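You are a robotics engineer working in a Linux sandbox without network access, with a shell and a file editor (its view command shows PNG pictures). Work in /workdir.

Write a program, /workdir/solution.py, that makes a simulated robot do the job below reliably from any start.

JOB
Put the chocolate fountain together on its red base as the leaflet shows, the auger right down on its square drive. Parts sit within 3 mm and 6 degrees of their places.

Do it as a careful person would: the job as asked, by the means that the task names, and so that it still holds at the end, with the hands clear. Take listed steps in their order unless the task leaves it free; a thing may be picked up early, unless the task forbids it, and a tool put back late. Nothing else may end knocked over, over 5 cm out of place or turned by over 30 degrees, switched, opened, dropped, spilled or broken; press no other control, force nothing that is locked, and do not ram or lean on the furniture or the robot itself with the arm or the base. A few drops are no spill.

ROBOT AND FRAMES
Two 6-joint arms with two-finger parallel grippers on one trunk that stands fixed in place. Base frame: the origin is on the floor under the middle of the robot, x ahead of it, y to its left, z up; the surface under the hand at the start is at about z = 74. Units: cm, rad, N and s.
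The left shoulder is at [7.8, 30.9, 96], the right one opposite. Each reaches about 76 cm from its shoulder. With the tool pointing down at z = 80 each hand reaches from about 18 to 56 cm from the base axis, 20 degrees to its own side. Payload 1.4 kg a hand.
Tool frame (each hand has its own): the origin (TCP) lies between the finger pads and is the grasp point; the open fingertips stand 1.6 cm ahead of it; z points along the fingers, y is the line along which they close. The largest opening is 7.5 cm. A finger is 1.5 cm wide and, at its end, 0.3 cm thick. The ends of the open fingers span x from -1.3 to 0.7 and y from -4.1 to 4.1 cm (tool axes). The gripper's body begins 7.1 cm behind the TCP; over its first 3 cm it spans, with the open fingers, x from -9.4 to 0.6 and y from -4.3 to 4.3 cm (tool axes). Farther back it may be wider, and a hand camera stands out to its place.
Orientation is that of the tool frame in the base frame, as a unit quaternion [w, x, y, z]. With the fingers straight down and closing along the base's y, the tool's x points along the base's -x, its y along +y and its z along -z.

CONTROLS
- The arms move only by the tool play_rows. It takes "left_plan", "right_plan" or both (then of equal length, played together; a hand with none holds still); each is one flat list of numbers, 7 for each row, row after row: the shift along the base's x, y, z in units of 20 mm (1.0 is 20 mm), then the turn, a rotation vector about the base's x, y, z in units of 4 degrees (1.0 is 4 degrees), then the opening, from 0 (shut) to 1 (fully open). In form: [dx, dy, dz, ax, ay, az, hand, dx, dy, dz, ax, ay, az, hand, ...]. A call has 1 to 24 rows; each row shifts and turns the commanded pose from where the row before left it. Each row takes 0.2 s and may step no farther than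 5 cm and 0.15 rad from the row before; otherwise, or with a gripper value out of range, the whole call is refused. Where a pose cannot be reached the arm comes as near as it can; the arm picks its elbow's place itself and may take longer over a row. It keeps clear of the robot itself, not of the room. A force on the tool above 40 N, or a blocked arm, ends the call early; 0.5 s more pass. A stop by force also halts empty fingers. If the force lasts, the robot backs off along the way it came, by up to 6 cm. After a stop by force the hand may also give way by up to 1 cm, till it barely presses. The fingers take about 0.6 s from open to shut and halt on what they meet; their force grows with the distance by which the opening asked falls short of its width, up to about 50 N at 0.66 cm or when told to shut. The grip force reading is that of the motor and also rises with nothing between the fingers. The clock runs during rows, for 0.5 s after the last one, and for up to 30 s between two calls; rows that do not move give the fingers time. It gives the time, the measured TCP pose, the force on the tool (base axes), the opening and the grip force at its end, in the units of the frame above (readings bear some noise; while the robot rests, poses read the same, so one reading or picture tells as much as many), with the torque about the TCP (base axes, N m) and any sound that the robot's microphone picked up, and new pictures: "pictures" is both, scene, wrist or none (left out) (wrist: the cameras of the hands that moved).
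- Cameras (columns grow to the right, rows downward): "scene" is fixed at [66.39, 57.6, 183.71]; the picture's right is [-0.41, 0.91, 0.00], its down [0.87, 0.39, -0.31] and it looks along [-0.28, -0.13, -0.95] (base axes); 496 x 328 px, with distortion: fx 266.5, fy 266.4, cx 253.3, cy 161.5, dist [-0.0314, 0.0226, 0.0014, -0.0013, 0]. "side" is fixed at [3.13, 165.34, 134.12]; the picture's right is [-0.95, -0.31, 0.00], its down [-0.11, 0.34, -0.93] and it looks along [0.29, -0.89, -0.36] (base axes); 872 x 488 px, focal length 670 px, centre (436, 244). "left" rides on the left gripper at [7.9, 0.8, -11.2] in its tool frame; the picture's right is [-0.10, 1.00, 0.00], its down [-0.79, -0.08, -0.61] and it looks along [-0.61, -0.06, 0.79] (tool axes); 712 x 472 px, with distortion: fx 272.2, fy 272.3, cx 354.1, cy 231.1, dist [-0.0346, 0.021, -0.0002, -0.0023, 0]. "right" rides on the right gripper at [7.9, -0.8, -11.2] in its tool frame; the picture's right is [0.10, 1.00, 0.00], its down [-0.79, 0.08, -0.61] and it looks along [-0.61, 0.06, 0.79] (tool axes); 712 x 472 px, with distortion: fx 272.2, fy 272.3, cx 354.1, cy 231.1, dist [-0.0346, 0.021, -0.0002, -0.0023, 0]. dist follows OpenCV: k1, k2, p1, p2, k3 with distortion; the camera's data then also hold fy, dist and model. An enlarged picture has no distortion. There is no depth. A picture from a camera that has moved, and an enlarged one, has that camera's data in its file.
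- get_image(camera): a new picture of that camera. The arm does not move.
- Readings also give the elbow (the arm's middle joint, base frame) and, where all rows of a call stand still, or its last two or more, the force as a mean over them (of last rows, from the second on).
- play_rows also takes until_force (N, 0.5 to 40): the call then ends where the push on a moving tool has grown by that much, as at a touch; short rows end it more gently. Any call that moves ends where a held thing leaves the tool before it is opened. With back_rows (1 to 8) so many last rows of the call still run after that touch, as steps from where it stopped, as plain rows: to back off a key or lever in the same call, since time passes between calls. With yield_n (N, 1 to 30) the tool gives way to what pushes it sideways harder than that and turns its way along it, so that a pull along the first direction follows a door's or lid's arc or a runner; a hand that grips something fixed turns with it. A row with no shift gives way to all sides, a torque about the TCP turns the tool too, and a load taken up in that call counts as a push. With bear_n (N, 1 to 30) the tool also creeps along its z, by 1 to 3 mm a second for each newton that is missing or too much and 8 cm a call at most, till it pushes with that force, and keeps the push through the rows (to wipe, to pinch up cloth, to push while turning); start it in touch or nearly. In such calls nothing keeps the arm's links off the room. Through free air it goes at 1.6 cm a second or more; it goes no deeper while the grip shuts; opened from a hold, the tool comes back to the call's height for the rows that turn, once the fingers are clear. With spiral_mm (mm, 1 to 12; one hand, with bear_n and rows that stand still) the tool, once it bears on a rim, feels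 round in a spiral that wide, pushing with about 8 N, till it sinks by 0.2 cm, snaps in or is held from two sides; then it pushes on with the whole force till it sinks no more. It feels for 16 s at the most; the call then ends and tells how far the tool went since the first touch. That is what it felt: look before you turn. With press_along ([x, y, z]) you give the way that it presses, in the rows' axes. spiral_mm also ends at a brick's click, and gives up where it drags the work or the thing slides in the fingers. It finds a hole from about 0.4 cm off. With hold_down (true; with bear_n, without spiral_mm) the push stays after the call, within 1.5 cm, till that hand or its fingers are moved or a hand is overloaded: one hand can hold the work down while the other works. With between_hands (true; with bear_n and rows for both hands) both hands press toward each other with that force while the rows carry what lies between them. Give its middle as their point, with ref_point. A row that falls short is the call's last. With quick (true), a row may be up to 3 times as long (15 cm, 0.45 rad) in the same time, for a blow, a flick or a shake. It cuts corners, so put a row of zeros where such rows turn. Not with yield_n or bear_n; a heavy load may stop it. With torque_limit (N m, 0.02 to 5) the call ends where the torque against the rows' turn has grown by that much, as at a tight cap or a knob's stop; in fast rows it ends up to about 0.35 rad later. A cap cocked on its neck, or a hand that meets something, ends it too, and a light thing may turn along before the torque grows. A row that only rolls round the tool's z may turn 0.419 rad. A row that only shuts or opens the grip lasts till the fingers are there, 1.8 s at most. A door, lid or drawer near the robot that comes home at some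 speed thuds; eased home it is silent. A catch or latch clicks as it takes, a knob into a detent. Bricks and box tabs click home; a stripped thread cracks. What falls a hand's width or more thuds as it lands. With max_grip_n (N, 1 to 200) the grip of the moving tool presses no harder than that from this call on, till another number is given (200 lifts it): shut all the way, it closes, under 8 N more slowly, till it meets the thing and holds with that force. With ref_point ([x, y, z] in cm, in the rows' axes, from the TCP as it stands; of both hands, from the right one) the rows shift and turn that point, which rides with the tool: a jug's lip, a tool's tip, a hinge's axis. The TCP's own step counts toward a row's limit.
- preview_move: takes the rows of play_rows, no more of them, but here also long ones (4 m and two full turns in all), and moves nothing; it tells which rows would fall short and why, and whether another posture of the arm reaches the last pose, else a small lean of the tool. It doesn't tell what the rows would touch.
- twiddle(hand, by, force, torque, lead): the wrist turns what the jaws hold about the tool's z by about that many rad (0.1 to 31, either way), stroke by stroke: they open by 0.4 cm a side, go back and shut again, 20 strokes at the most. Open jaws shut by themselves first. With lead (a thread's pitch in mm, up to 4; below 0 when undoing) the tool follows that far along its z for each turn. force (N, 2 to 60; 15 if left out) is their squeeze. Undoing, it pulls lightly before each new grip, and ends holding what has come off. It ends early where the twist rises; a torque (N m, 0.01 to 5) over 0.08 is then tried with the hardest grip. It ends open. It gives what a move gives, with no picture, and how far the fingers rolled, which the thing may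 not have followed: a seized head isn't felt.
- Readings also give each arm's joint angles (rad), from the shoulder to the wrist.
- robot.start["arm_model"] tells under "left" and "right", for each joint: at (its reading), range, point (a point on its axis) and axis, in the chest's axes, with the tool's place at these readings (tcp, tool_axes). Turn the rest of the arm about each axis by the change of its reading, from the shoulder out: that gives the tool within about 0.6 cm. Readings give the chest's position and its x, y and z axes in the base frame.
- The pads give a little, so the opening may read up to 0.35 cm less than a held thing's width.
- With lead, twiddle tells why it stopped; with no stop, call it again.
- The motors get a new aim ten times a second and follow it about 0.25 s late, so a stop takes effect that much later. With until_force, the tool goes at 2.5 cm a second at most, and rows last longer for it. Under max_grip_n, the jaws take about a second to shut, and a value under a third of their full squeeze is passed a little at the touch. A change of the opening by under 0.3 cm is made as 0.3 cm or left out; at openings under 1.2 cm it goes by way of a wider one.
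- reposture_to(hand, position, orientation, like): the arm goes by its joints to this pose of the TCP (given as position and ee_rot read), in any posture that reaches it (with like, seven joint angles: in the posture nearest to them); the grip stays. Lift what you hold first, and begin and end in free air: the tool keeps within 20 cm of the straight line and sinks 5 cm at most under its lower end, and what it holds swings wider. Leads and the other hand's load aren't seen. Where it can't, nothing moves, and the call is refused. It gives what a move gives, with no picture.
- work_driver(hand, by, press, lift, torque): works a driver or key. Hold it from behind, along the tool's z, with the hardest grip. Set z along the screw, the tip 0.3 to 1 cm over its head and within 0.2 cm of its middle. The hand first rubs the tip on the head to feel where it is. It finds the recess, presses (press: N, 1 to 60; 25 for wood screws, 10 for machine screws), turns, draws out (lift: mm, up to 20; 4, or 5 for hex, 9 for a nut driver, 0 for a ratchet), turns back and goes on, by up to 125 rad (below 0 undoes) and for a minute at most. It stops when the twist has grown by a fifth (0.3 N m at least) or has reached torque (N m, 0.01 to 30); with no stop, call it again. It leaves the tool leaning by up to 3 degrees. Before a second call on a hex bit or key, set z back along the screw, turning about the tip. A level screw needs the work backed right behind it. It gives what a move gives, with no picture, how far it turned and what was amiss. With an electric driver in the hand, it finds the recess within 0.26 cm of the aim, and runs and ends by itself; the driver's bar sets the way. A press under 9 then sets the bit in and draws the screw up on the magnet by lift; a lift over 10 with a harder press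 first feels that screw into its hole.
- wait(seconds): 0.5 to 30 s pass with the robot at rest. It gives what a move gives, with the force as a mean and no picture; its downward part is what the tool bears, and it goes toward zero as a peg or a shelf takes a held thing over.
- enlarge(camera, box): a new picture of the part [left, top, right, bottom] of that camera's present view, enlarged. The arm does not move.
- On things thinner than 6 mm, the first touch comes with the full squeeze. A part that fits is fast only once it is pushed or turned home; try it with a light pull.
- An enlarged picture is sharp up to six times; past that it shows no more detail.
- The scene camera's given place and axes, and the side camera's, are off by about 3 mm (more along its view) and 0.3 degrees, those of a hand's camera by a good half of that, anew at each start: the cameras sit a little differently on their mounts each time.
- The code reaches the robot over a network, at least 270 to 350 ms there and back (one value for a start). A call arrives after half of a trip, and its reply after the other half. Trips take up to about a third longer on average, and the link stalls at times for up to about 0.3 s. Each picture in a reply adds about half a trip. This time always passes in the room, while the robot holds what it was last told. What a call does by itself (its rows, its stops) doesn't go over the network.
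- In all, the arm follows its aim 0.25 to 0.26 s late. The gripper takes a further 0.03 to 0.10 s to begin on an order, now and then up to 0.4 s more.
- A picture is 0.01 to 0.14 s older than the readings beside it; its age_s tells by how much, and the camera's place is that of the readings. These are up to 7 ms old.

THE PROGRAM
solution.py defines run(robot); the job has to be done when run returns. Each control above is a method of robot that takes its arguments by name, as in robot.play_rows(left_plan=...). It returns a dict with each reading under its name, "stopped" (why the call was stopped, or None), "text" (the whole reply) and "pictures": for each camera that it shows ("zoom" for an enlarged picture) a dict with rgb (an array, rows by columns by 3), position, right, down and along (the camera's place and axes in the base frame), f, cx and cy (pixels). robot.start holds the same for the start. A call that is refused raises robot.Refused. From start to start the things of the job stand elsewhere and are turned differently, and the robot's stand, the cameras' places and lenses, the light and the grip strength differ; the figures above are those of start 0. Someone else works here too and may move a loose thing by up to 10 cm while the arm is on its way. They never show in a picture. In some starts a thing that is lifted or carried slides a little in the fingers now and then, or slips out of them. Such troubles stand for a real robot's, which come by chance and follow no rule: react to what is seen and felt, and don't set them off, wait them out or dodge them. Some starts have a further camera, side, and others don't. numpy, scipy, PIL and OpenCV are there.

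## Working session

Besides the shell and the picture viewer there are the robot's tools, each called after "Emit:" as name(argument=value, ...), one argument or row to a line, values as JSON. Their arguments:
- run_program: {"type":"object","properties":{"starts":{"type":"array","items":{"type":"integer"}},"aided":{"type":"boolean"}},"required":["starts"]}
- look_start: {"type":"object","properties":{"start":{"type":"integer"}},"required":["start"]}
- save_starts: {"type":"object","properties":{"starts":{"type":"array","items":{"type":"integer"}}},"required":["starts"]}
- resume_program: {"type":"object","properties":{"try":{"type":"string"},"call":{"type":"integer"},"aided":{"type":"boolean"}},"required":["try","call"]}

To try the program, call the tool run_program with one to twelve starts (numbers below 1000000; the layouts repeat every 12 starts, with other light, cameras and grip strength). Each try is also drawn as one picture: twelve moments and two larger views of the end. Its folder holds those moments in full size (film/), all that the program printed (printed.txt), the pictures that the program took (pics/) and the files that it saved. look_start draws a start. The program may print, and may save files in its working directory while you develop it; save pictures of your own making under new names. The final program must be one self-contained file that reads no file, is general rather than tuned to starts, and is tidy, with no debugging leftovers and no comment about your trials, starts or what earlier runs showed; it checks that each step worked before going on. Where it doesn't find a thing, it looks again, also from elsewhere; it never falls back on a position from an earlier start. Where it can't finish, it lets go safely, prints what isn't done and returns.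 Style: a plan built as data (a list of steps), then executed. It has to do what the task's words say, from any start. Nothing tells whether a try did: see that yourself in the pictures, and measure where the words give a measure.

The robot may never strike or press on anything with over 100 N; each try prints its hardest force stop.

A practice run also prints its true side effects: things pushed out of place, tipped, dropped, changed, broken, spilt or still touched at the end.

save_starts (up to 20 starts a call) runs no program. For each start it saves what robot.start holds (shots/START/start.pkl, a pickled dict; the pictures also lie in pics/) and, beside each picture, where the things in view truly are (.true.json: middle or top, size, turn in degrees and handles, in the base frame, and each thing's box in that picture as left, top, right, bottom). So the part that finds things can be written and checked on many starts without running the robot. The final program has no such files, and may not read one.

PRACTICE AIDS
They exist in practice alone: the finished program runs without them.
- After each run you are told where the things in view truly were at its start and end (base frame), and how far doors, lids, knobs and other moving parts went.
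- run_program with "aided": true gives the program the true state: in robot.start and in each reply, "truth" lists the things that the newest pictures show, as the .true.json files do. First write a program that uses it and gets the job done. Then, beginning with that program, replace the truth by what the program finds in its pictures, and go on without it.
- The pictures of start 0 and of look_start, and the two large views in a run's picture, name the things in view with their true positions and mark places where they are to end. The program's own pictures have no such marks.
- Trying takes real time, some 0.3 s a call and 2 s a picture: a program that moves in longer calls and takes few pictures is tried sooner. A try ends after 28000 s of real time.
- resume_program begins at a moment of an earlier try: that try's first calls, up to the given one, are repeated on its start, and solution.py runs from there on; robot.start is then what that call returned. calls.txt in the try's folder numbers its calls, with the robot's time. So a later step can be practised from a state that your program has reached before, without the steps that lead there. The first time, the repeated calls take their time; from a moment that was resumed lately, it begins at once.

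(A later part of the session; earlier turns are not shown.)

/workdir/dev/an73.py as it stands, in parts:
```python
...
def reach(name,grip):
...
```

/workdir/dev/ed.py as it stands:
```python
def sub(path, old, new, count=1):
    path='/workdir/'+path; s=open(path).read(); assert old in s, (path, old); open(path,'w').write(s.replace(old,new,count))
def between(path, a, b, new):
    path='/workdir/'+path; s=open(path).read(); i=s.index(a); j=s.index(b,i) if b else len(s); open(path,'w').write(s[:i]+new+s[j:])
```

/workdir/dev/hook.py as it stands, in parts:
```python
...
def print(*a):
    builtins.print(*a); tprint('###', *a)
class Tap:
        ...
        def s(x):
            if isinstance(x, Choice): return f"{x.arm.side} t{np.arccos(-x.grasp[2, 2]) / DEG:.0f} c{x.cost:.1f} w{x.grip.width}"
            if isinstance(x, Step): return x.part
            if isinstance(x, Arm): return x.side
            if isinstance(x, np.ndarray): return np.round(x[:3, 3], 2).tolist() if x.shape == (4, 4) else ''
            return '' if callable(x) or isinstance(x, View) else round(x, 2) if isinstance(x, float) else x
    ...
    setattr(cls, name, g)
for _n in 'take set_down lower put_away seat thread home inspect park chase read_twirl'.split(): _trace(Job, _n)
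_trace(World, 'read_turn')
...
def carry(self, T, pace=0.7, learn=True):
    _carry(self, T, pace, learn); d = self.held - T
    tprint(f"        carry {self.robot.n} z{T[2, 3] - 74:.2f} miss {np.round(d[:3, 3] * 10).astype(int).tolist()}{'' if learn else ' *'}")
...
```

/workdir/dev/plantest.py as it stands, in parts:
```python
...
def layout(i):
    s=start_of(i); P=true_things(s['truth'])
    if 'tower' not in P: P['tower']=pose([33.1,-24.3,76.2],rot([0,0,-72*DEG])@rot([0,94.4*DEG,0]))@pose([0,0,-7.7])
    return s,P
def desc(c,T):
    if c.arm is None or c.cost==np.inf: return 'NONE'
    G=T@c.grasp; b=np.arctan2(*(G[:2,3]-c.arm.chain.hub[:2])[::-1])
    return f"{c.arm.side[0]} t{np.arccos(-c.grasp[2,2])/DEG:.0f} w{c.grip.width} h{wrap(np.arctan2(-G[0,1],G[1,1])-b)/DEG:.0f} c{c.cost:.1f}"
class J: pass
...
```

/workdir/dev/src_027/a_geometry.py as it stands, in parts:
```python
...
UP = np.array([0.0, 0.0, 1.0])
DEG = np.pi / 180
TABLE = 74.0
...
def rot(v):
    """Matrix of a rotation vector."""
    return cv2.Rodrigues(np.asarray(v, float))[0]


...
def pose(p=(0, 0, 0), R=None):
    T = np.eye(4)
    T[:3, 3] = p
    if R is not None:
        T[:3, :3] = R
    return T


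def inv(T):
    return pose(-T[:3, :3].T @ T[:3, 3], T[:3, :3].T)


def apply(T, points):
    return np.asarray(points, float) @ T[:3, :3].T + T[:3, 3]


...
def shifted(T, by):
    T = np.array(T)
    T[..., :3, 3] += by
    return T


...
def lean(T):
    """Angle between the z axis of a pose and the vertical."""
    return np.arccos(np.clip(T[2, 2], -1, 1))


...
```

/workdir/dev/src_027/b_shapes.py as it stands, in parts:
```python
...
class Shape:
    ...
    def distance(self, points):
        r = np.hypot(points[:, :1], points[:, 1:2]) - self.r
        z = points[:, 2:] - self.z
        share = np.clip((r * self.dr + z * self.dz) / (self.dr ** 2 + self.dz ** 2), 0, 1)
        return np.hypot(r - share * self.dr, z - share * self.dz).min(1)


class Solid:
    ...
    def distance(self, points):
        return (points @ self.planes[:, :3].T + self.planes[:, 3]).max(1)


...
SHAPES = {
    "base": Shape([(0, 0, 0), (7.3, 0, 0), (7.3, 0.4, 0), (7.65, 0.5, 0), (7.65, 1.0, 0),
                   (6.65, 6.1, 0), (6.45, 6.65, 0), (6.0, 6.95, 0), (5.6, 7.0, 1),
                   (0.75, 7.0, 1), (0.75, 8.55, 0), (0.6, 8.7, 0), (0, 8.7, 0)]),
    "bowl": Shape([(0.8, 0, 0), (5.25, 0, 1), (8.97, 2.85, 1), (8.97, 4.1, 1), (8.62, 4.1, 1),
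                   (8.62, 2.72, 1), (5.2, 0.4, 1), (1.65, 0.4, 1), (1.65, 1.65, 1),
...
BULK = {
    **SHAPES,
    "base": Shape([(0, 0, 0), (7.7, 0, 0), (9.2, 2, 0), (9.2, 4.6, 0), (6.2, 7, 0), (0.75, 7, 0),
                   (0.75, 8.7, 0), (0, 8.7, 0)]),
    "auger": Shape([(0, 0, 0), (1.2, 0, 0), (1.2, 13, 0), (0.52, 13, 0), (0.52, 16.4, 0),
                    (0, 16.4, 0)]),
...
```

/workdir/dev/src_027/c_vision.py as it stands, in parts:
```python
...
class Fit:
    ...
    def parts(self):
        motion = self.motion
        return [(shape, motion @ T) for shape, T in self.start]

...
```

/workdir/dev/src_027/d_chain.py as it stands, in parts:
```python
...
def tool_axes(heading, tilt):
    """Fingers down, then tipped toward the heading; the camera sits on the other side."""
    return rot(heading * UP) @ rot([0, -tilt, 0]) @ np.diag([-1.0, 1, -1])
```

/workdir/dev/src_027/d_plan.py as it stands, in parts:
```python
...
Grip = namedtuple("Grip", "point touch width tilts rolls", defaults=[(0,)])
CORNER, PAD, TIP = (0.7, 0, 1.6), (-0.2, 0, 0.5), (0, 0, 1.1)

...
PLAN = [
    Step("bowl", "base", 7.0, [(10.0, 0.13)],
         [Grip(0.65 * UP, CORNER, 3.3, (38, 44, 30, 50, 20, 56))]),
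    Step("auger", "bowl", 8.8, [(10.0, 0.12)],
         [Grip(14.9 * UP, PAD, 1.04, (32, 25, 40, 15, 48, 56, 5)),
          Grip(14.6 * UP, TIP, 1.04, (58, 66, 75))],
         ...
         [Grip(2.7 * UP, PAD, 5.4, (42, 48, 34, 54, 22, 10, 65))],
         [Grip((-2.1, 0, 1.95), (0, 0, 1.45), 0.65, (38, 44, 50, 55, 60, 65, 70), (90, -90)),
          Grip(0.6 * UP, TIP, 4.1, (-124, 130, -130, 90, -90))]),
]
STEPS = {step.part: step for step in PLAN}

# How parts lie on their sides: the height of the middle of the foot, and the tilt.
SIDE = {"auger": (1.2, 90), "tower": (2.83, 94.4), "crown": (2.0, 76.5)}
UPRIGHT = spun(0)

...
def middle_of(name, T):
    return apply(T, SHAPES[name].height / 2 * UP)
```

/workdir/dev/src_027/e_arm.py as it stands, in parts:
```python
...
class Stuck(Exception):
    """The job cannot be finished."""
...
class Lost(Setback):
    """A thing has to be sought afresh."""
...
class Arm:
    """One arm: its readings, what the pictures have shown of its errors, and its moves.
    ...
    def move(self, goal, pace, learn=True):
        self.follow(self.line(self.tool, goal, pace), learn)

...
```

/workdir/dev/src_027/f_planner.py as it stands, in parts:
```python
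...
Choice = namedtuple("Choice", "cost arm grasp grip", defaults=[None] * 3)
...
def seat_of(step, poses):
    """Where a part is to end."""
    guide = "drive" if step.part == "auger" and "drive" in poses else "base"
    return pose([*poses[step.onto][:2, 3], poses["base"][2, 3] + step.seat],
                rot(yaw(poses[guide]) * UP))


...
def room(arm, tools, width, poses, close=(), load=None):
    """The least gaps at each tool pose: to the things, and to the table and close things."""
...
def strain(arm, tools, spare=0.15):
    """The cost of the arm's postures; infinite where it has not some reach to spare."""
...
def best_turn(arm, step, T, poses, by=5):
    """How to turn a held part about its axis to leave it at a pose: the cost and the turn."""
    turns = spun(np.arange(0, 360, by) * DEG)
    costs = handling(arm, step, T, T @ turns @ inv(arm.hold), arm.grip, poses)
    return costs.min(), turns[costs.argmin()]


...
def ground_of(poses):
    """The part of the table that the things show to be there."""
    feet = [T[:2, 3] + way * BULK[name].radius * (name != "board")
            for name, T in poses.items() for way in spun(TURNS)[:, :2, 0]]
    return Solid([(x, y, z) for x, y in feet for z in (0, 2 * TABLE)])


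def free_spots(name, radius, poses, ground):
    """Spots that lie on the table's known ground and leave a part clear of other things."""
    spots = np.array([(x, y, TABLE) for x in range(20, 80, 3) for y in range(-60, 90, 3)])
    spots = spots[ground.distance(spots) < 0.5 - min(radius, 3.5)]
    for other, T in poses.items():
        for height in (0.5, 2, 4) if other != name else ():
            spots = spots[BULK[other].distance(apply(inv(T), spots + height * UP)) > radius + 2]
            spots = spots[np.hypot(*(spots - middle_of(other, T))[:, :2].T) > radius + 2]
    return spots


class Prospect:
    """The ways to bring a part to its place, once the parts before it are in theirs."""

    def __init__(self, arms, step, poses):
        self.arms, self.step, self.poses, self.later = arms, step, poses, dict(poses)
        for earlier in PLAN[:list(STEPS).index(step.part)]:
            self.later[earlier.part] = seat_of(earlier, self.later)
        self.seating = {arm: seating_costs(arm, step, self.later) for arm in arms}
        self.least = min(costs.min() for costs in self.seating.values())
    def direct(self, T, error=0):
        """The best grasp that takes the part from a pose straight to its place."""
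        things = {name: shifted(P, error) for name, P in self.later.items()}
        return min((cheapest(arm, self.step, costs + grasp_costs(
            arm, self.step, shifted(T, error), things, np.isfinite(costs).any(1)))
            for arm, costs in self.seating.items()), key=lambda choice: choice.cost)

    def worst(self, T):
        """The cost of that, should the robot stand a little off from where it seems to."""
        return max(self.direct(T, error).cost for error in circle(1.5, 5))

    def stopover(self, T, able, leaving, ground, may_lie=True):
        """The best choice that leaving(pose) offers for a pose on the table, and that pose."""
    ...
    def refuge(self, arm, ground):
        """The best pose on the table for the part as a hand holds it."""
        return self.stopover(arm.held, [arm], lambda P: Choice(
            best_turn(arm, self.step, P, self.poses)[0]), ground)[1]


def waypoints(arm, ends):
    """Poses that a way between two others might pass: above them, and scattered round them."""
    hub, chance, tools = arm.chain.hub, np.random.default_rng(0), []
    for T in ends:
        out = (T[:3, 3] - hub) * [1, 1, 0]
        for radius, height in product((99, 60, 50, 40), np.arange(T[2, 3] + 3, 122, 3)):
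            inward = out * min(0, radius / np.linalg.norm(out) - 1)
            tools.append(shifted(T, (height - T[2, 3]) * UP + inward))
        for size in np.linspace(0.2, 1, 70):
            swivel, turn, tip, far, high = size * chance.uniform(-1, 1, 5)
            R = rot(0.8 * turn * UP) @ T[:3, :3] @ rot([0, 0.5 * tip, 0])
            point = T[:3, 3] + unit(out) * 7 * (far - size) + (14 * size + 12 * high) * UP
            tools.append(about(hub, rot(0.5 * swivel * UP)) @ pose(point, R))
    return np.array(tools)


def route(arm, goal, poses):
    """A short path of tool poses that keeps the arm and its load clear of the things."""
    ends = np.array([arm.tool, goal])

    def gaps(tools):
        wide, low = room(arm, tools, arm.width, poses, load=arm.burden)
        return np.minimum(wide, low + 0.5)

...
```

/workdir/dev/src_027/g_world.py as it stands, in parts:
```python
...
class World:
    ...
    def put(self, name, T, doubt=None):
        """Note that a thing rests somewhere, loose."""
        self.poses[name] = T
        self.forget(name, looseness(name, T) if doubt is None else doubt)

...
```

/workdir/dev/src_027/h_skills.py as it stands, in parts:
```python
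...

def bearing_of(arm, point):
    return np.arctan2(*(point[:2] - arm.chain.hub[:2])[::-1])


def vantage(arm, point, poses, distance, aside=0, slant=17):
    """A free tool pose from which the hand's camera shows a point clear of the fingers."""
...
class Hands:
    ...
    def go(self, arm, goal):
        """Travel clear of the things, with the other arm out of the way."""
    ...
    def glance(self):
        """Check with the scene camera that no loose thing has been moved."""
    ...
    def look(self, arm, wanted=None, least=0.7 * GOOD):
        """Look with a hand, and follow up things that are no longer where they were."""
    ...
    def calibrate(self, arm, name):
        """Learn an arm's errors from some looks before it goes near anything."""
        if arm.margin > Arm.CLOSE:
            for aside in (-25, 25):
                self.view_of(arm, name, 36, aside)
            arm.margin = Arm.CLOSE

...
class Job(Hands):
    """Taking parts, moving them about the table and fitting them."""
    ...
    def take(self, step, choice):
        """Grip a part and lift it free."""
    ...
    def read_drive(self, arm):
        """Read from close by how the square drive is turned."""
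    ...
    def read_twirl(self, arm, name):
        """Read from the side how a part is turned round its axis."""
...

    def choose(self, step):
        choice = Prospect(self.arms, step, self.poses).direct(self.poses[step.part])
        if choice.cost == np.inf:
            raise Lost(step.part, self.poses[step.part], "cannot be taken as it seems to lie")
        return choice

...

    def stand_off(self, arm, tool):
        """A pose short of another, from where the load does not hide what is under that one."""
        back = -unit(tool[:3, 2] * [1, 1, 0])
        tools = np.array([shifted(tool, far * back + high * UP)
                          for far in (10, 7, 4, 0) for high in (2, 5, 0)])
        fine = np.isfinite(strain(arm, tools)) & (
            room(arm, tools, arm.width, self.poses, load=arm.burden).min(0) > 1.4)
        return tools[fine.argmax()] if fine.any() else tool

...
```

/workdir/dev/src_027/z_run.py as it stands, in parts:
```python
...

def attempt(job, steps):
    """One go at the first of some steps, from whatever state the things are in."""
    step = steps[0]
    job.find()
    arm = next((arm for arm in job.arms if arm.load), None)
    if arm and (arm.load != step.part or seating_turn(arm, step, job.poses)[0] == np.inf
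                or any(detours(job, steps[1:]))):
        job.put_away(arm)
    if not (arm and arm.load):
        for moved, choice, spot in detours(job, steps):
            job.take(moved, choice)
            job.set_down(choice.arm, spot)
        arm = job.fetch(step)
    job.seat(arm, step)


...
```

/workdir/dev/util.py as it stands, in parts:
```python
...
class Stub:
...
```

```bash
cd /workdir; PYTHONPATH=dev python3 - <<'E'
from ed import *
sub('src/d_plan.py','''         [Grip(0.65 * UP, CORNER, 3.3, (38, 44, 30, 50, 20, 56))]),
''','''         [Grip(0.65 * UP, CORNER, 3.3, (38, 44, 30, 50, 20, 56))],
         [Grip((-8.8, 0, 3.0), PINCH, 0.65, (10, 16, 22, 28, 34), (90, -90))]),
''')
sub('src/d_plan.py','CORNER, PAD, TIP = (0.7, 0, 1.6), (-0.2, 0, 0.5), (0, 0, 1.1)','CORNER, PAD, TIP, PINCH = (0.7, 0, 1.6), (-0.2, 0, 0.5), (0, 0, 1.1), (0, 0, 1.45)')
sub('src/d_plan.py','Grip((-2.1, 0, 1.95), (0, 0, 1.45), 0.65','Grip((-2.1, 0, 1.95), PINCH, 0.65')
sub('src/d_plan.py','''STEPS = {step.part: step for step in PLAN}
''','''STEPS = {step.part: step for step in PLAN}

# On its way the auger draws in parts that lie out of reach, held so that its foot is in view.
RAKE = STEPS["auger"]._replace(grips=[Grip(14.9 * UP, PAD, 1.04, (15, 21, 9, 26))])
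''')
between('src/f_planner.py','def free_spots(name','class Prospect:','''def clear_at(spots, name, radius, poses):
    """Which spots of the table leave a part clear of other things."""
    clear = np.ones(len(spots), bool)
    for other, T in poses.items():
        for height in (0.5, 2, 4) if other != name else ():
            clear &= BULK[other].distance(apply(inv(T), spots + height * UP)) > radius
            clear &= np.hypot(*(spots - middle_of(other, T))[:, :2].T) > radius
    return clear


def free_spots(name, radius, poses, ground):
    """Spots on the table's known ground where there is room for a part."""
    spots = np.array([(x, y, TABLE) for x in range(20, 80, 3) for y in range(-60, 90, 3)])
    spots = spots[ground.distance(spots) < 0.5 - min(radius, 3.5)]
    return spots[clear_at(spots, name, radius + 2, poses)]


def bearing_of(arm, point):
    return np.arctan2(*(point[:2] - arm.chain.hub[:2])[::-1])


def range_of(arm, T):
    return np.hypot(*(T[:2, 3] - arm.chain.hub[:2]))


''')
sub('src/h_skills.py','''def bearing_of(arm, point):
    return np.arctan2(*(point[:2] - arm.chain.hub[:2])[::-1])


''','')
sub('src/f_planner.py','''            best_turn(arm, self.step, P, self.poses)[0]), ground)[1]
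''','''            best_turn(arm, self.step, P, self.poses)[0]), ground)[1]

    def haul(self, arm, ground):
        """The best way to hook the part by its opening with the held one, and where to draw it."""
        name, T = self.step.part, self.poses[self.step.part]
        others = {other: P for other, P in self.poses.items() if other != name}
        hooks = np.array([
            pose((SHAPES[name].height - 0.8) * UP,
                 tool_axes(bearing_of(arm, T[:3, 3]) + aside * DEG, tilt * DEG) @ arm.hold[:3, :3])
            for aside, tilt in product(range(-30, 31, 6), range(30, 96, 3))])
        slants = np.array([lean(hook) / DEG for hook in hooks])
        tools, slants = hooks[slants < 52] @ inv(arm.hold), slants[slants < 52]

        def leaving(P):
            way = np.linspace(T[:3, 3], P[:3, 3], 8)
            if not clear_at(way[1:], name, SHAPES[name].radius + 0.7, self.poses).all():
                return Choice(np.inf)
            costs = 0.004 * (slants - 30) ** 2 + 0.2 * np.linalg.norm(way[-1] - way[0])
            stages = np.vstack([shifted(tools, spot + high * UP)
                                for spot in way for high in (0, 3)])
            wide = room(arm, stages, arm.width, others, load=arm.burden)[0]
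            costs += np.where(wide > 1, strain(arm, stages), np.inf).reshape(-1, len(tools)).max(0)
            return Choice(costs.min(), arm, tools[costs.argmin()])

        return self.stopover(T, [arm], leaving, ground, may_lie=False)
''')
between('src/h_skills.py','    def choose(self, step):','    def stand_off(self','''    def choose(self, step, far):
        """The best grasp for a part, if possible one with which it can rake in the far parts."""
        raking = [([min(self.arms, key=partial(range_of, T=self.poses[other.part]))], RAKE)
                  for other in far]
        for arms, way in [*raking, (self.arms, step)]:
            choice = Prospect(arms, way, self.poses).direct(self.poses[step.part])
            if choice.cost < np.inf:
                return choice
        raise Lost(step.part, self.poses[step.part], "cannot be taken as it seems to lie")

    def fetch(self, step, far):
        """Take a part by a grasp that can put it in its place; gives the arm."""
        choice = self.choose(step, far)
        self.calibrate(choice.arm, "base")
        if step.twists:
            self.read_drive(choice.arm)
            self.read_twirl(choice.arm, step.part)
            choice = self.choose(step, far)
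        self.take(step, choice)
        return choice.arm

    def rake(self, arm, step):
        """Draw a part nearer, with the held part's foot in its opening."""
        name = step.part
        choice, spot = Prospect(self.arms, step, self.poses).haul(arm, self.world.ground)
        if spot is None:
            return

        def hook(height):
            return shifted(choice.grasp, self.poses[name][:3, 3] + height * UP)

        self.go(arm, hook(3))
        for height in (1.6, 0):
            self.look(arm, name)
            arm.move(hook(height), 0.7)
        start = self.poses[name]
        strokes = 1 + int(np.linalg.norm((spot - start)[:2, 3]) / 7)
        try:
            for place in np.linspace(start[:2, 3], spot[:2, 3], strokes + 1)[1:]:
                self.world.put(name, pose([*place, start[2, 3]], start[:3, :3]))
                arm.move(hook(0), 0.9)
                self.look(arm, name)
        finally:
            arm.move(shifted(arm.tool, 3 * UP), 0.8)

''')
sub('src/z_run.py','''def attempt(job, steps):''','''def stranded(job, steps):
    """Those of the later steps whose parts stand out of reach, when it is the rake's turn."""
    for step in steps[1:] if steps[0].part == RAKE.part else ():
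        T = job.poses[step.part]
        if (step.part != "tower" and abs(T[2, 2]) > 0.9
                and min(range_of(arm, T) for arm in job.arms) > 68
                and Prospect(job.arms, step, job.poses).worst(T) == np.inf):
            yield step


def attempt(job, steps):''')
sub('src/z_run.py','''        arm = job.fetch(step)
''','''        arm = job.fetch(step, list(stranded(job, steps)))
    for far in stranded(job, steps):
        job.rake(arm, far)
''')
E
python3 build.py dev/hook.py; awk 'length>100{print FILENAME": "FNR}' src/*.py
cat > dev/an74.py <<'E'
from plantest import *
from multiprocessing import Pool
def case(seed):
    rng=np.random.default_rng(seed); i=[0,2,3,6,7,8,9,10,11][seed%9]; s,P=layout(i); g=ground_of(P)
    j=J(); j.arms=[Arm(Stub(s),x) for x in('left','right')]; j.world=J(); j.world.ground=g; j.poses=P
    for _ in range(1000):
        a=rng.uniform(0,2*np.pi); T=shifted(P['crown'],rng.uniform(7,10)*np.array([np.cos(a),np.sin(a),0]))
        if min(range_of(a,T) for a in j.arms)>78.5: break
    else: return f'{i} never far'
    P['crown']=T; P['bowl']=seat_of(PLAN[0],P); t0=time.time(); far=list(stranded(j,PLAN[1:])); out=f'{i} {T[:2,3]} {min(range_of(a,T) for a in j.arms):.1f} {[f.part for f in far]} {time.time()-t0:.0f}s '
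    P['drive']=pose(P['base'][:3,3]+8.7*UP,rot(rng.uniform(0,7)*UP))
    c=Job.choose(j,PLAN[1],far); out+=desc(c,P['auger']); arm=c.arm; arm.load,arm.hold,arm.grip,arm.width='auger',inv(c.grasp),c.grip,.85; del P['auger']
    for f in far:
        t0=time.time(); pr=Prospect(j.arms,f,P); h,spot=pr.haul(arm,g)
        out+=f' | {f.part} NONE' if spot is None else f' | {f.part} c{h.cost:.1f} slant {lean(h.grasp@arm.hold)/DEG:.0f} to {spot[:2,3]} worst {pr.worst(spot):.1f} {time.time()-t0:.0f}s'
    return out
if __name__=='__main__':
    with Pool(2) as p:
        for r in p.imap(case,range(int(sys.argv[1]))): print(r,flush=True)
E
cd dev; timeout 550 python3 an74.py 27
```

```text
0 [58.26 90.58] 80.0 ['crown'] 0s l t21 w1.04 h21 c1.0 | crown c6.0 slant 42 to [41. 75.] worst 0.4 2s
2 [79.96  3.03] 78.7 ['crown'] 0s l t26 w1.04 h30 c1.7 | crown c6.4 slant 37 to [62. 21.] worst 0.6 2s
3 [81.76  1.96] 80.8 ['crown'] 0s l t32 w1.04 h3 c0.9 | crown c6.8 slant 37 to [62. 21.] worst 0.5 2s
6 [84.32 16.15] 79.5 ['crown'] 0s l t26 w1.04 h22 c2.7 | crown c5.4 slant 37 to [65. 24.] worst 0.6 2s
7 [87.69 16.51] 82.8 ['crown'] 0s l t26 w1.04 h-41 c3.3 | crown c7.0 slant 43 to [62. 24.] worst 0.4 2s
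8 [82.99 10.43] 79.4 ['crown'] 0s l t26 w1.04 h16 c1.6 | crown c5.8 slant 37 to [62. 21.] worst 0.4 3s
9 [67.25 81.15] 79.8 ['crown'] 0s l t21 w1.04 h-25 c1.0 | crown c6.0 slant 42 to [47. 69.] worst 0.4 2s
10 [82.46  8.31] 79.5 ['crown'] 0s l t32 w1.04 h1 c0.8 | crown c5.9 slant 37 to [62. 21.] worst 0.5 3s
11 [80.21 -1.8 ] 79.4 ['crown'] 0s l t40 w1.04 h-30 c1.2 | crown c8.1 slant 38 to [62. 24.] worst 0.5 2s
0 [59.13 90.76] 80.7 ['crown'] 0s l t21 w1.04 h11 c1.0 | crown c6.3 slant 42 to [41. 75.] worst 0.4 2s
2 [83.43  8.22] 80.4 ['crown'] 0s l t26 w1.04 h10 c1.6 | crown c6.4 slant 40 to [62. 21.] worst 0.6 2s
3 [81.3   0.97] 80.7 ['crown'] 0s l t32 w1.04 h13 c1.0 | crown c6.8 slant 37 to [62. 21.] worst 0.5 3s
6 [85.31  6.39] 82.8 ['crown'] 0s l t26 w1.04 h-8 c2.6 | crown c7.4 slant 46 to [65. 24.] worst 0.6 2s
7 [86.02 12.32] 81.9 ['crown'] 0s l t26 w1.04 h29 c3.1 | crown c6.8 slant 43 to [62. 24.] worst 0.4 2s
8 [83.74 12.24] 79.7 ['crown'] 0s l t26 w1.04 h26 c1.7 | crown c5.8 slant 40 to [62. 21.] worst 0.4 2s
9 [67.8  79.21] 79.0 ['crown'] 0s l t21 w1.04 h-5 c0.9 | crown c5.8 slant 39 to [50. 66.] worst 0.4 2s
10 [79.75  1.22] 79.2 ['crown'] 0s l t32 w1.04 h31 c1.0 | crown c6.6 slant 37 to [62. 21.] worst 0.5 3s
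11 [79.29  1.56] 78.6 ['crown'] 0s l t40 w1.04 h11 c1.0 | crown c7.1 slant 32 to [62. 24.] worst 0.5 2s
0 [58.43 90.03] 79.7 ['crown'] 0s l t21 w1.04 h11 c0.9 | crown c6.0 slant 42 to [41. 75.] worst 0.4 1s
2 [83.58  6.67] 81.0 ['crown'] 0s l t26 w1.04 h0 c1.6 | crown c6.7 slant 40 to [62. 21.] worst 0.6 2s
3 [81.81  6.86] 79.3 ['crown'] 0s l t32 w1.04 h13 c1.0 | crown c5.9 slant 37 to [62. 21.] worst 0.5 3s
6 [86.42  9.86] 82.9 ['crown'] 0s l t26 w1.04 h2 c2.5 | crown c7.0 slant 43 to [65. 24.] worst 0.6 2s
7 [87.31 24.23] 81.5 ['crown'] 0s l t26 w1.04 h-11 c3.1 | crown c6.5 slant 40 to [62. 24.] worst 0.4 2s
8 [84.87 24.61] 79.0 ['crown'] 0s l t26 w1.04 h-25 c1.6 | crown c5.6 slant 37 to [62. 24.] worst 0.4 2s
9 [66.82 81.15] 79.5 ['crown'] 0s l t21 w1.04 h15 c0.9 | crown c5.9 slant 42 to [47. 69.] worst 0.4 1s
10 [82.35  7.46] 79.6 ['crown'] 0s l t32 w1.04 h1 c0.8 | crown c5.9 slant 37 to [62. 21.] worst 0.5 2s
11 [79.72 -1.3 ] 79.1 ['crown'] 0s l t40 w1.04 h1 c1.0 | crown c7.7 slant 35 to [62. 24.] worst 0.5 1s
```

```bash
cd /workdir; PYTHONPATH=dev python3 - <<'E'
from ed import *
sub('src/d_plan.py','''
# On its way the auger draws in parts that lie out of reach, held so that its foot is in view.
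RAKE = STEPS["auger"]._replace(grips=[Grip(14.9 * UP, PAD, 1.04, (15, 21, 9, 26))])
''','''
# The part that, on the way to its place, draws in those that stand out of reach.
RAKE = "auger"
''')
sub('src/z_run.py','steps[0].part == RAKE.part','steps[0].part == RAKE')
sub('src/f_planner.py','range(30, 96, 3)','range(30, 106, 3)')
sub('src/f_planner.py','''        tools, slants = hooks[slants < 52] @ inv(arm.hold), slants[slants < 52]
''','''        hooks, slants = hooks[slants < 52], slants[slants < 52]
''')
sub('src/f_planner.py','''            stages = np.vstack([shifted(tools, spot + high * UP)
                                for spot in way for high in (0, 3)])
            wide = room(arm, stages, arm.width, others, load=arm.burden)[0]
            costs += np.where(wide > 1, strain(arm, stages), np.inf).reshape(-1, len(tools)).max(0)
            return Choice(costs.min(), arm, tools[costs.argmin()])
''','''            tools = np.vstack([shifted(hooks, spot + high * UP)
                               for spot in way for high in (0, 3)]) @ inv(arm.hold)
            wide = room(arm, tools, arm.width, others, load=arm.burden)[0]
            costs += np.where(wide > 1, strain(arm, tools), np.inf).reshape(-1, len(hooks)).max(0)
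            return Choice(costs.min(), arm, hooks[costs.argmin()])
''')
between('src/h_skills.py','    def choose(self, step, far):','    def fetch(self','''    def choose(self, step, far):
        """The best grasp for a part, if possible by the arm that is nearest to some far parts."""
        nearest = [[min(self.arms, key=partial(range_of, T=self.poses[s.part]))] for s in far]
        for arms in [*nearest, self.arms]:
            choice = Prospect(arms, step, self.poses).direct(self.poses[step.part])
            if choice.cost < np.inf:
                return choice
        raise Lost(step.part, self.poses[step.part], "cannot be taken as it seems to lie")

''')
between('src/h_skills.py','        def hook(height):','    def stand_off(self','''        def hook(height):
            return shifted(choice.grasp, self.poses[name][:3, 3] + height * UP)

        way = (spot - self.poses[name])[:3, 3] * [1, 1, 0]
        length = np.linalg.norm(way)
        self.go(arm, shifted(hook(2), way * min(1, 11 / length)) @ inv(arm.hold))
        for height in (3, 1.5, 0):
            self.look(arm, name)
            arm.carry(hook(height), 0.5 * max(height, 1.4))
        strokes = 1 + int(length / 7)
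        try:
            for _ in range(strokes):
                self.world.put(name, shifted(self.poses[name], way / strokes))
                arm.carry(hook(0), 0.9)
                self.look(arm, name)
                self.glance()
        finally:
            arm.move(shifted(arm.tool, 3 * UP), 0.8)

''')
E
sed -i "s/for _n in 'take set_down/for _n in 'rake take set_down/" dev/hook.py
cat > dev/far.py <<'E'

# ---- injected: far parts
_rng = np.random.default_rng()
_spares = STEPS['crown'].spares
_crown = PLAN[-1]; _state = {'pushed': False}
_crown.spares.clear() if False else None
_detours = detours
def detours(job, steps):
    yield from _detours(job, [s for s in steps if s.part != 'crown' or _state['pushed']])
_rake = Job.rake
def rake(self, arm, step):
    if not _state['pushed']:
        _state['pushed'] = True; T = self.poses['crown']; _haul = Prospect.haul; _stop = Prospect.stopover
        def stopover(pr, T, able, leaving, ground, may_lie):
            for _ in range(300):
                a = _rng.uniform(0, 7); P = shifted(T, _rng.uniform(7, 10) * np.array([np.cos(a), np.sin(a), 0]))
                if min(range_of(x, P) for x in pr.arms) > 78.5 and P[1, 3] < 88:
                    c = leaving(P)
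                    if c.cost < np.inf: print('INJECTED push to', P[:2, 3].round(1), round(range_of(arm, P), 1)); return c, P
            return None, None
        Prospect.stopover = stopover
        try: _rake(self, arm, step)
        finally: Prospect.stopover = _stop
        self.go(arm, arm.lifted)
    _rake(self, arm, step)
Job.rake = rake
_stranded = stranded
def stranded(job, steps):
    if steps[0].part == 'auger' and not _state['pushed']: return [STEPS['crown']]
    return _stranded(job, steps)
_carry_out = carry_out
def carry_out(job, steps):
    if steps[0].part == 'tower': raise Stuck('TEST ENDS: auger is on')
    _carry_out(job, steps)
E
python3 build.py dev/hook.py dev/far.py; awk 'length>100{print FILENAME": "FNR}' src/*.py; cd dev; timeout 300 python3 an74.py 9
```

```text
0 [58.26 90.58] 80.0 ['crown'] 0s l t32 w1.04 h21 c0.5 | crown c5.6 slant 133 to [41. 75.] worst 0.4 2s
2 [79.96  3.03] 78.7 ['crown'] 0s l t32 w1.04 h20 c0.6 | crown c6.2 slant 131 to [62. 21.] worst 0.6 2s
3 [81.76  1.96] 80.8 ['crown'] 0s l t32 w1.04 h3 c0.9 | crown c6.8 slant 137 to [62. 21.] worst 0.5 2s
6 [84.32 16.15] 79.5 ['crown'] 0s l t32 w1.04 h22 c0.7 | crown c5.2 slant 128 to [65. 24.] worst 0.6 2s
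7 [87.69 16.51] 82.8 ['crown'] 0s l t32 w1.04 h-31 c0.8 | crown c6.7 slant 156 to [62. 24.] worst 0.4 2s
8 [82.99 10.43] 79.4 ['crown'] 0s l t32 w1.04 h16 c0.6 | crown c5.6 slant 121 to [62. 21.] worst 0.4 2s
9 [67.25 81.15] 79.8 ['crown'] 0s l t32 w1.04 h-25 c0.5 | crown c5.6 slant 157 to [47. 69.] worst 0.4 2s
10 [82.46  8.31] 79.5 ['crown'] 0s l t32 w1.04 h1 c0.8 | crown c5.9 slant 128 to [62. 21.] worst 0.5 2s
11 [80.21 -1.8 ] 79.4 ['crown'] 0s r t56 w1.04 h28 c2.5 | crown c8.1 slant 96 to [71. 12.] worst inf 4s
```

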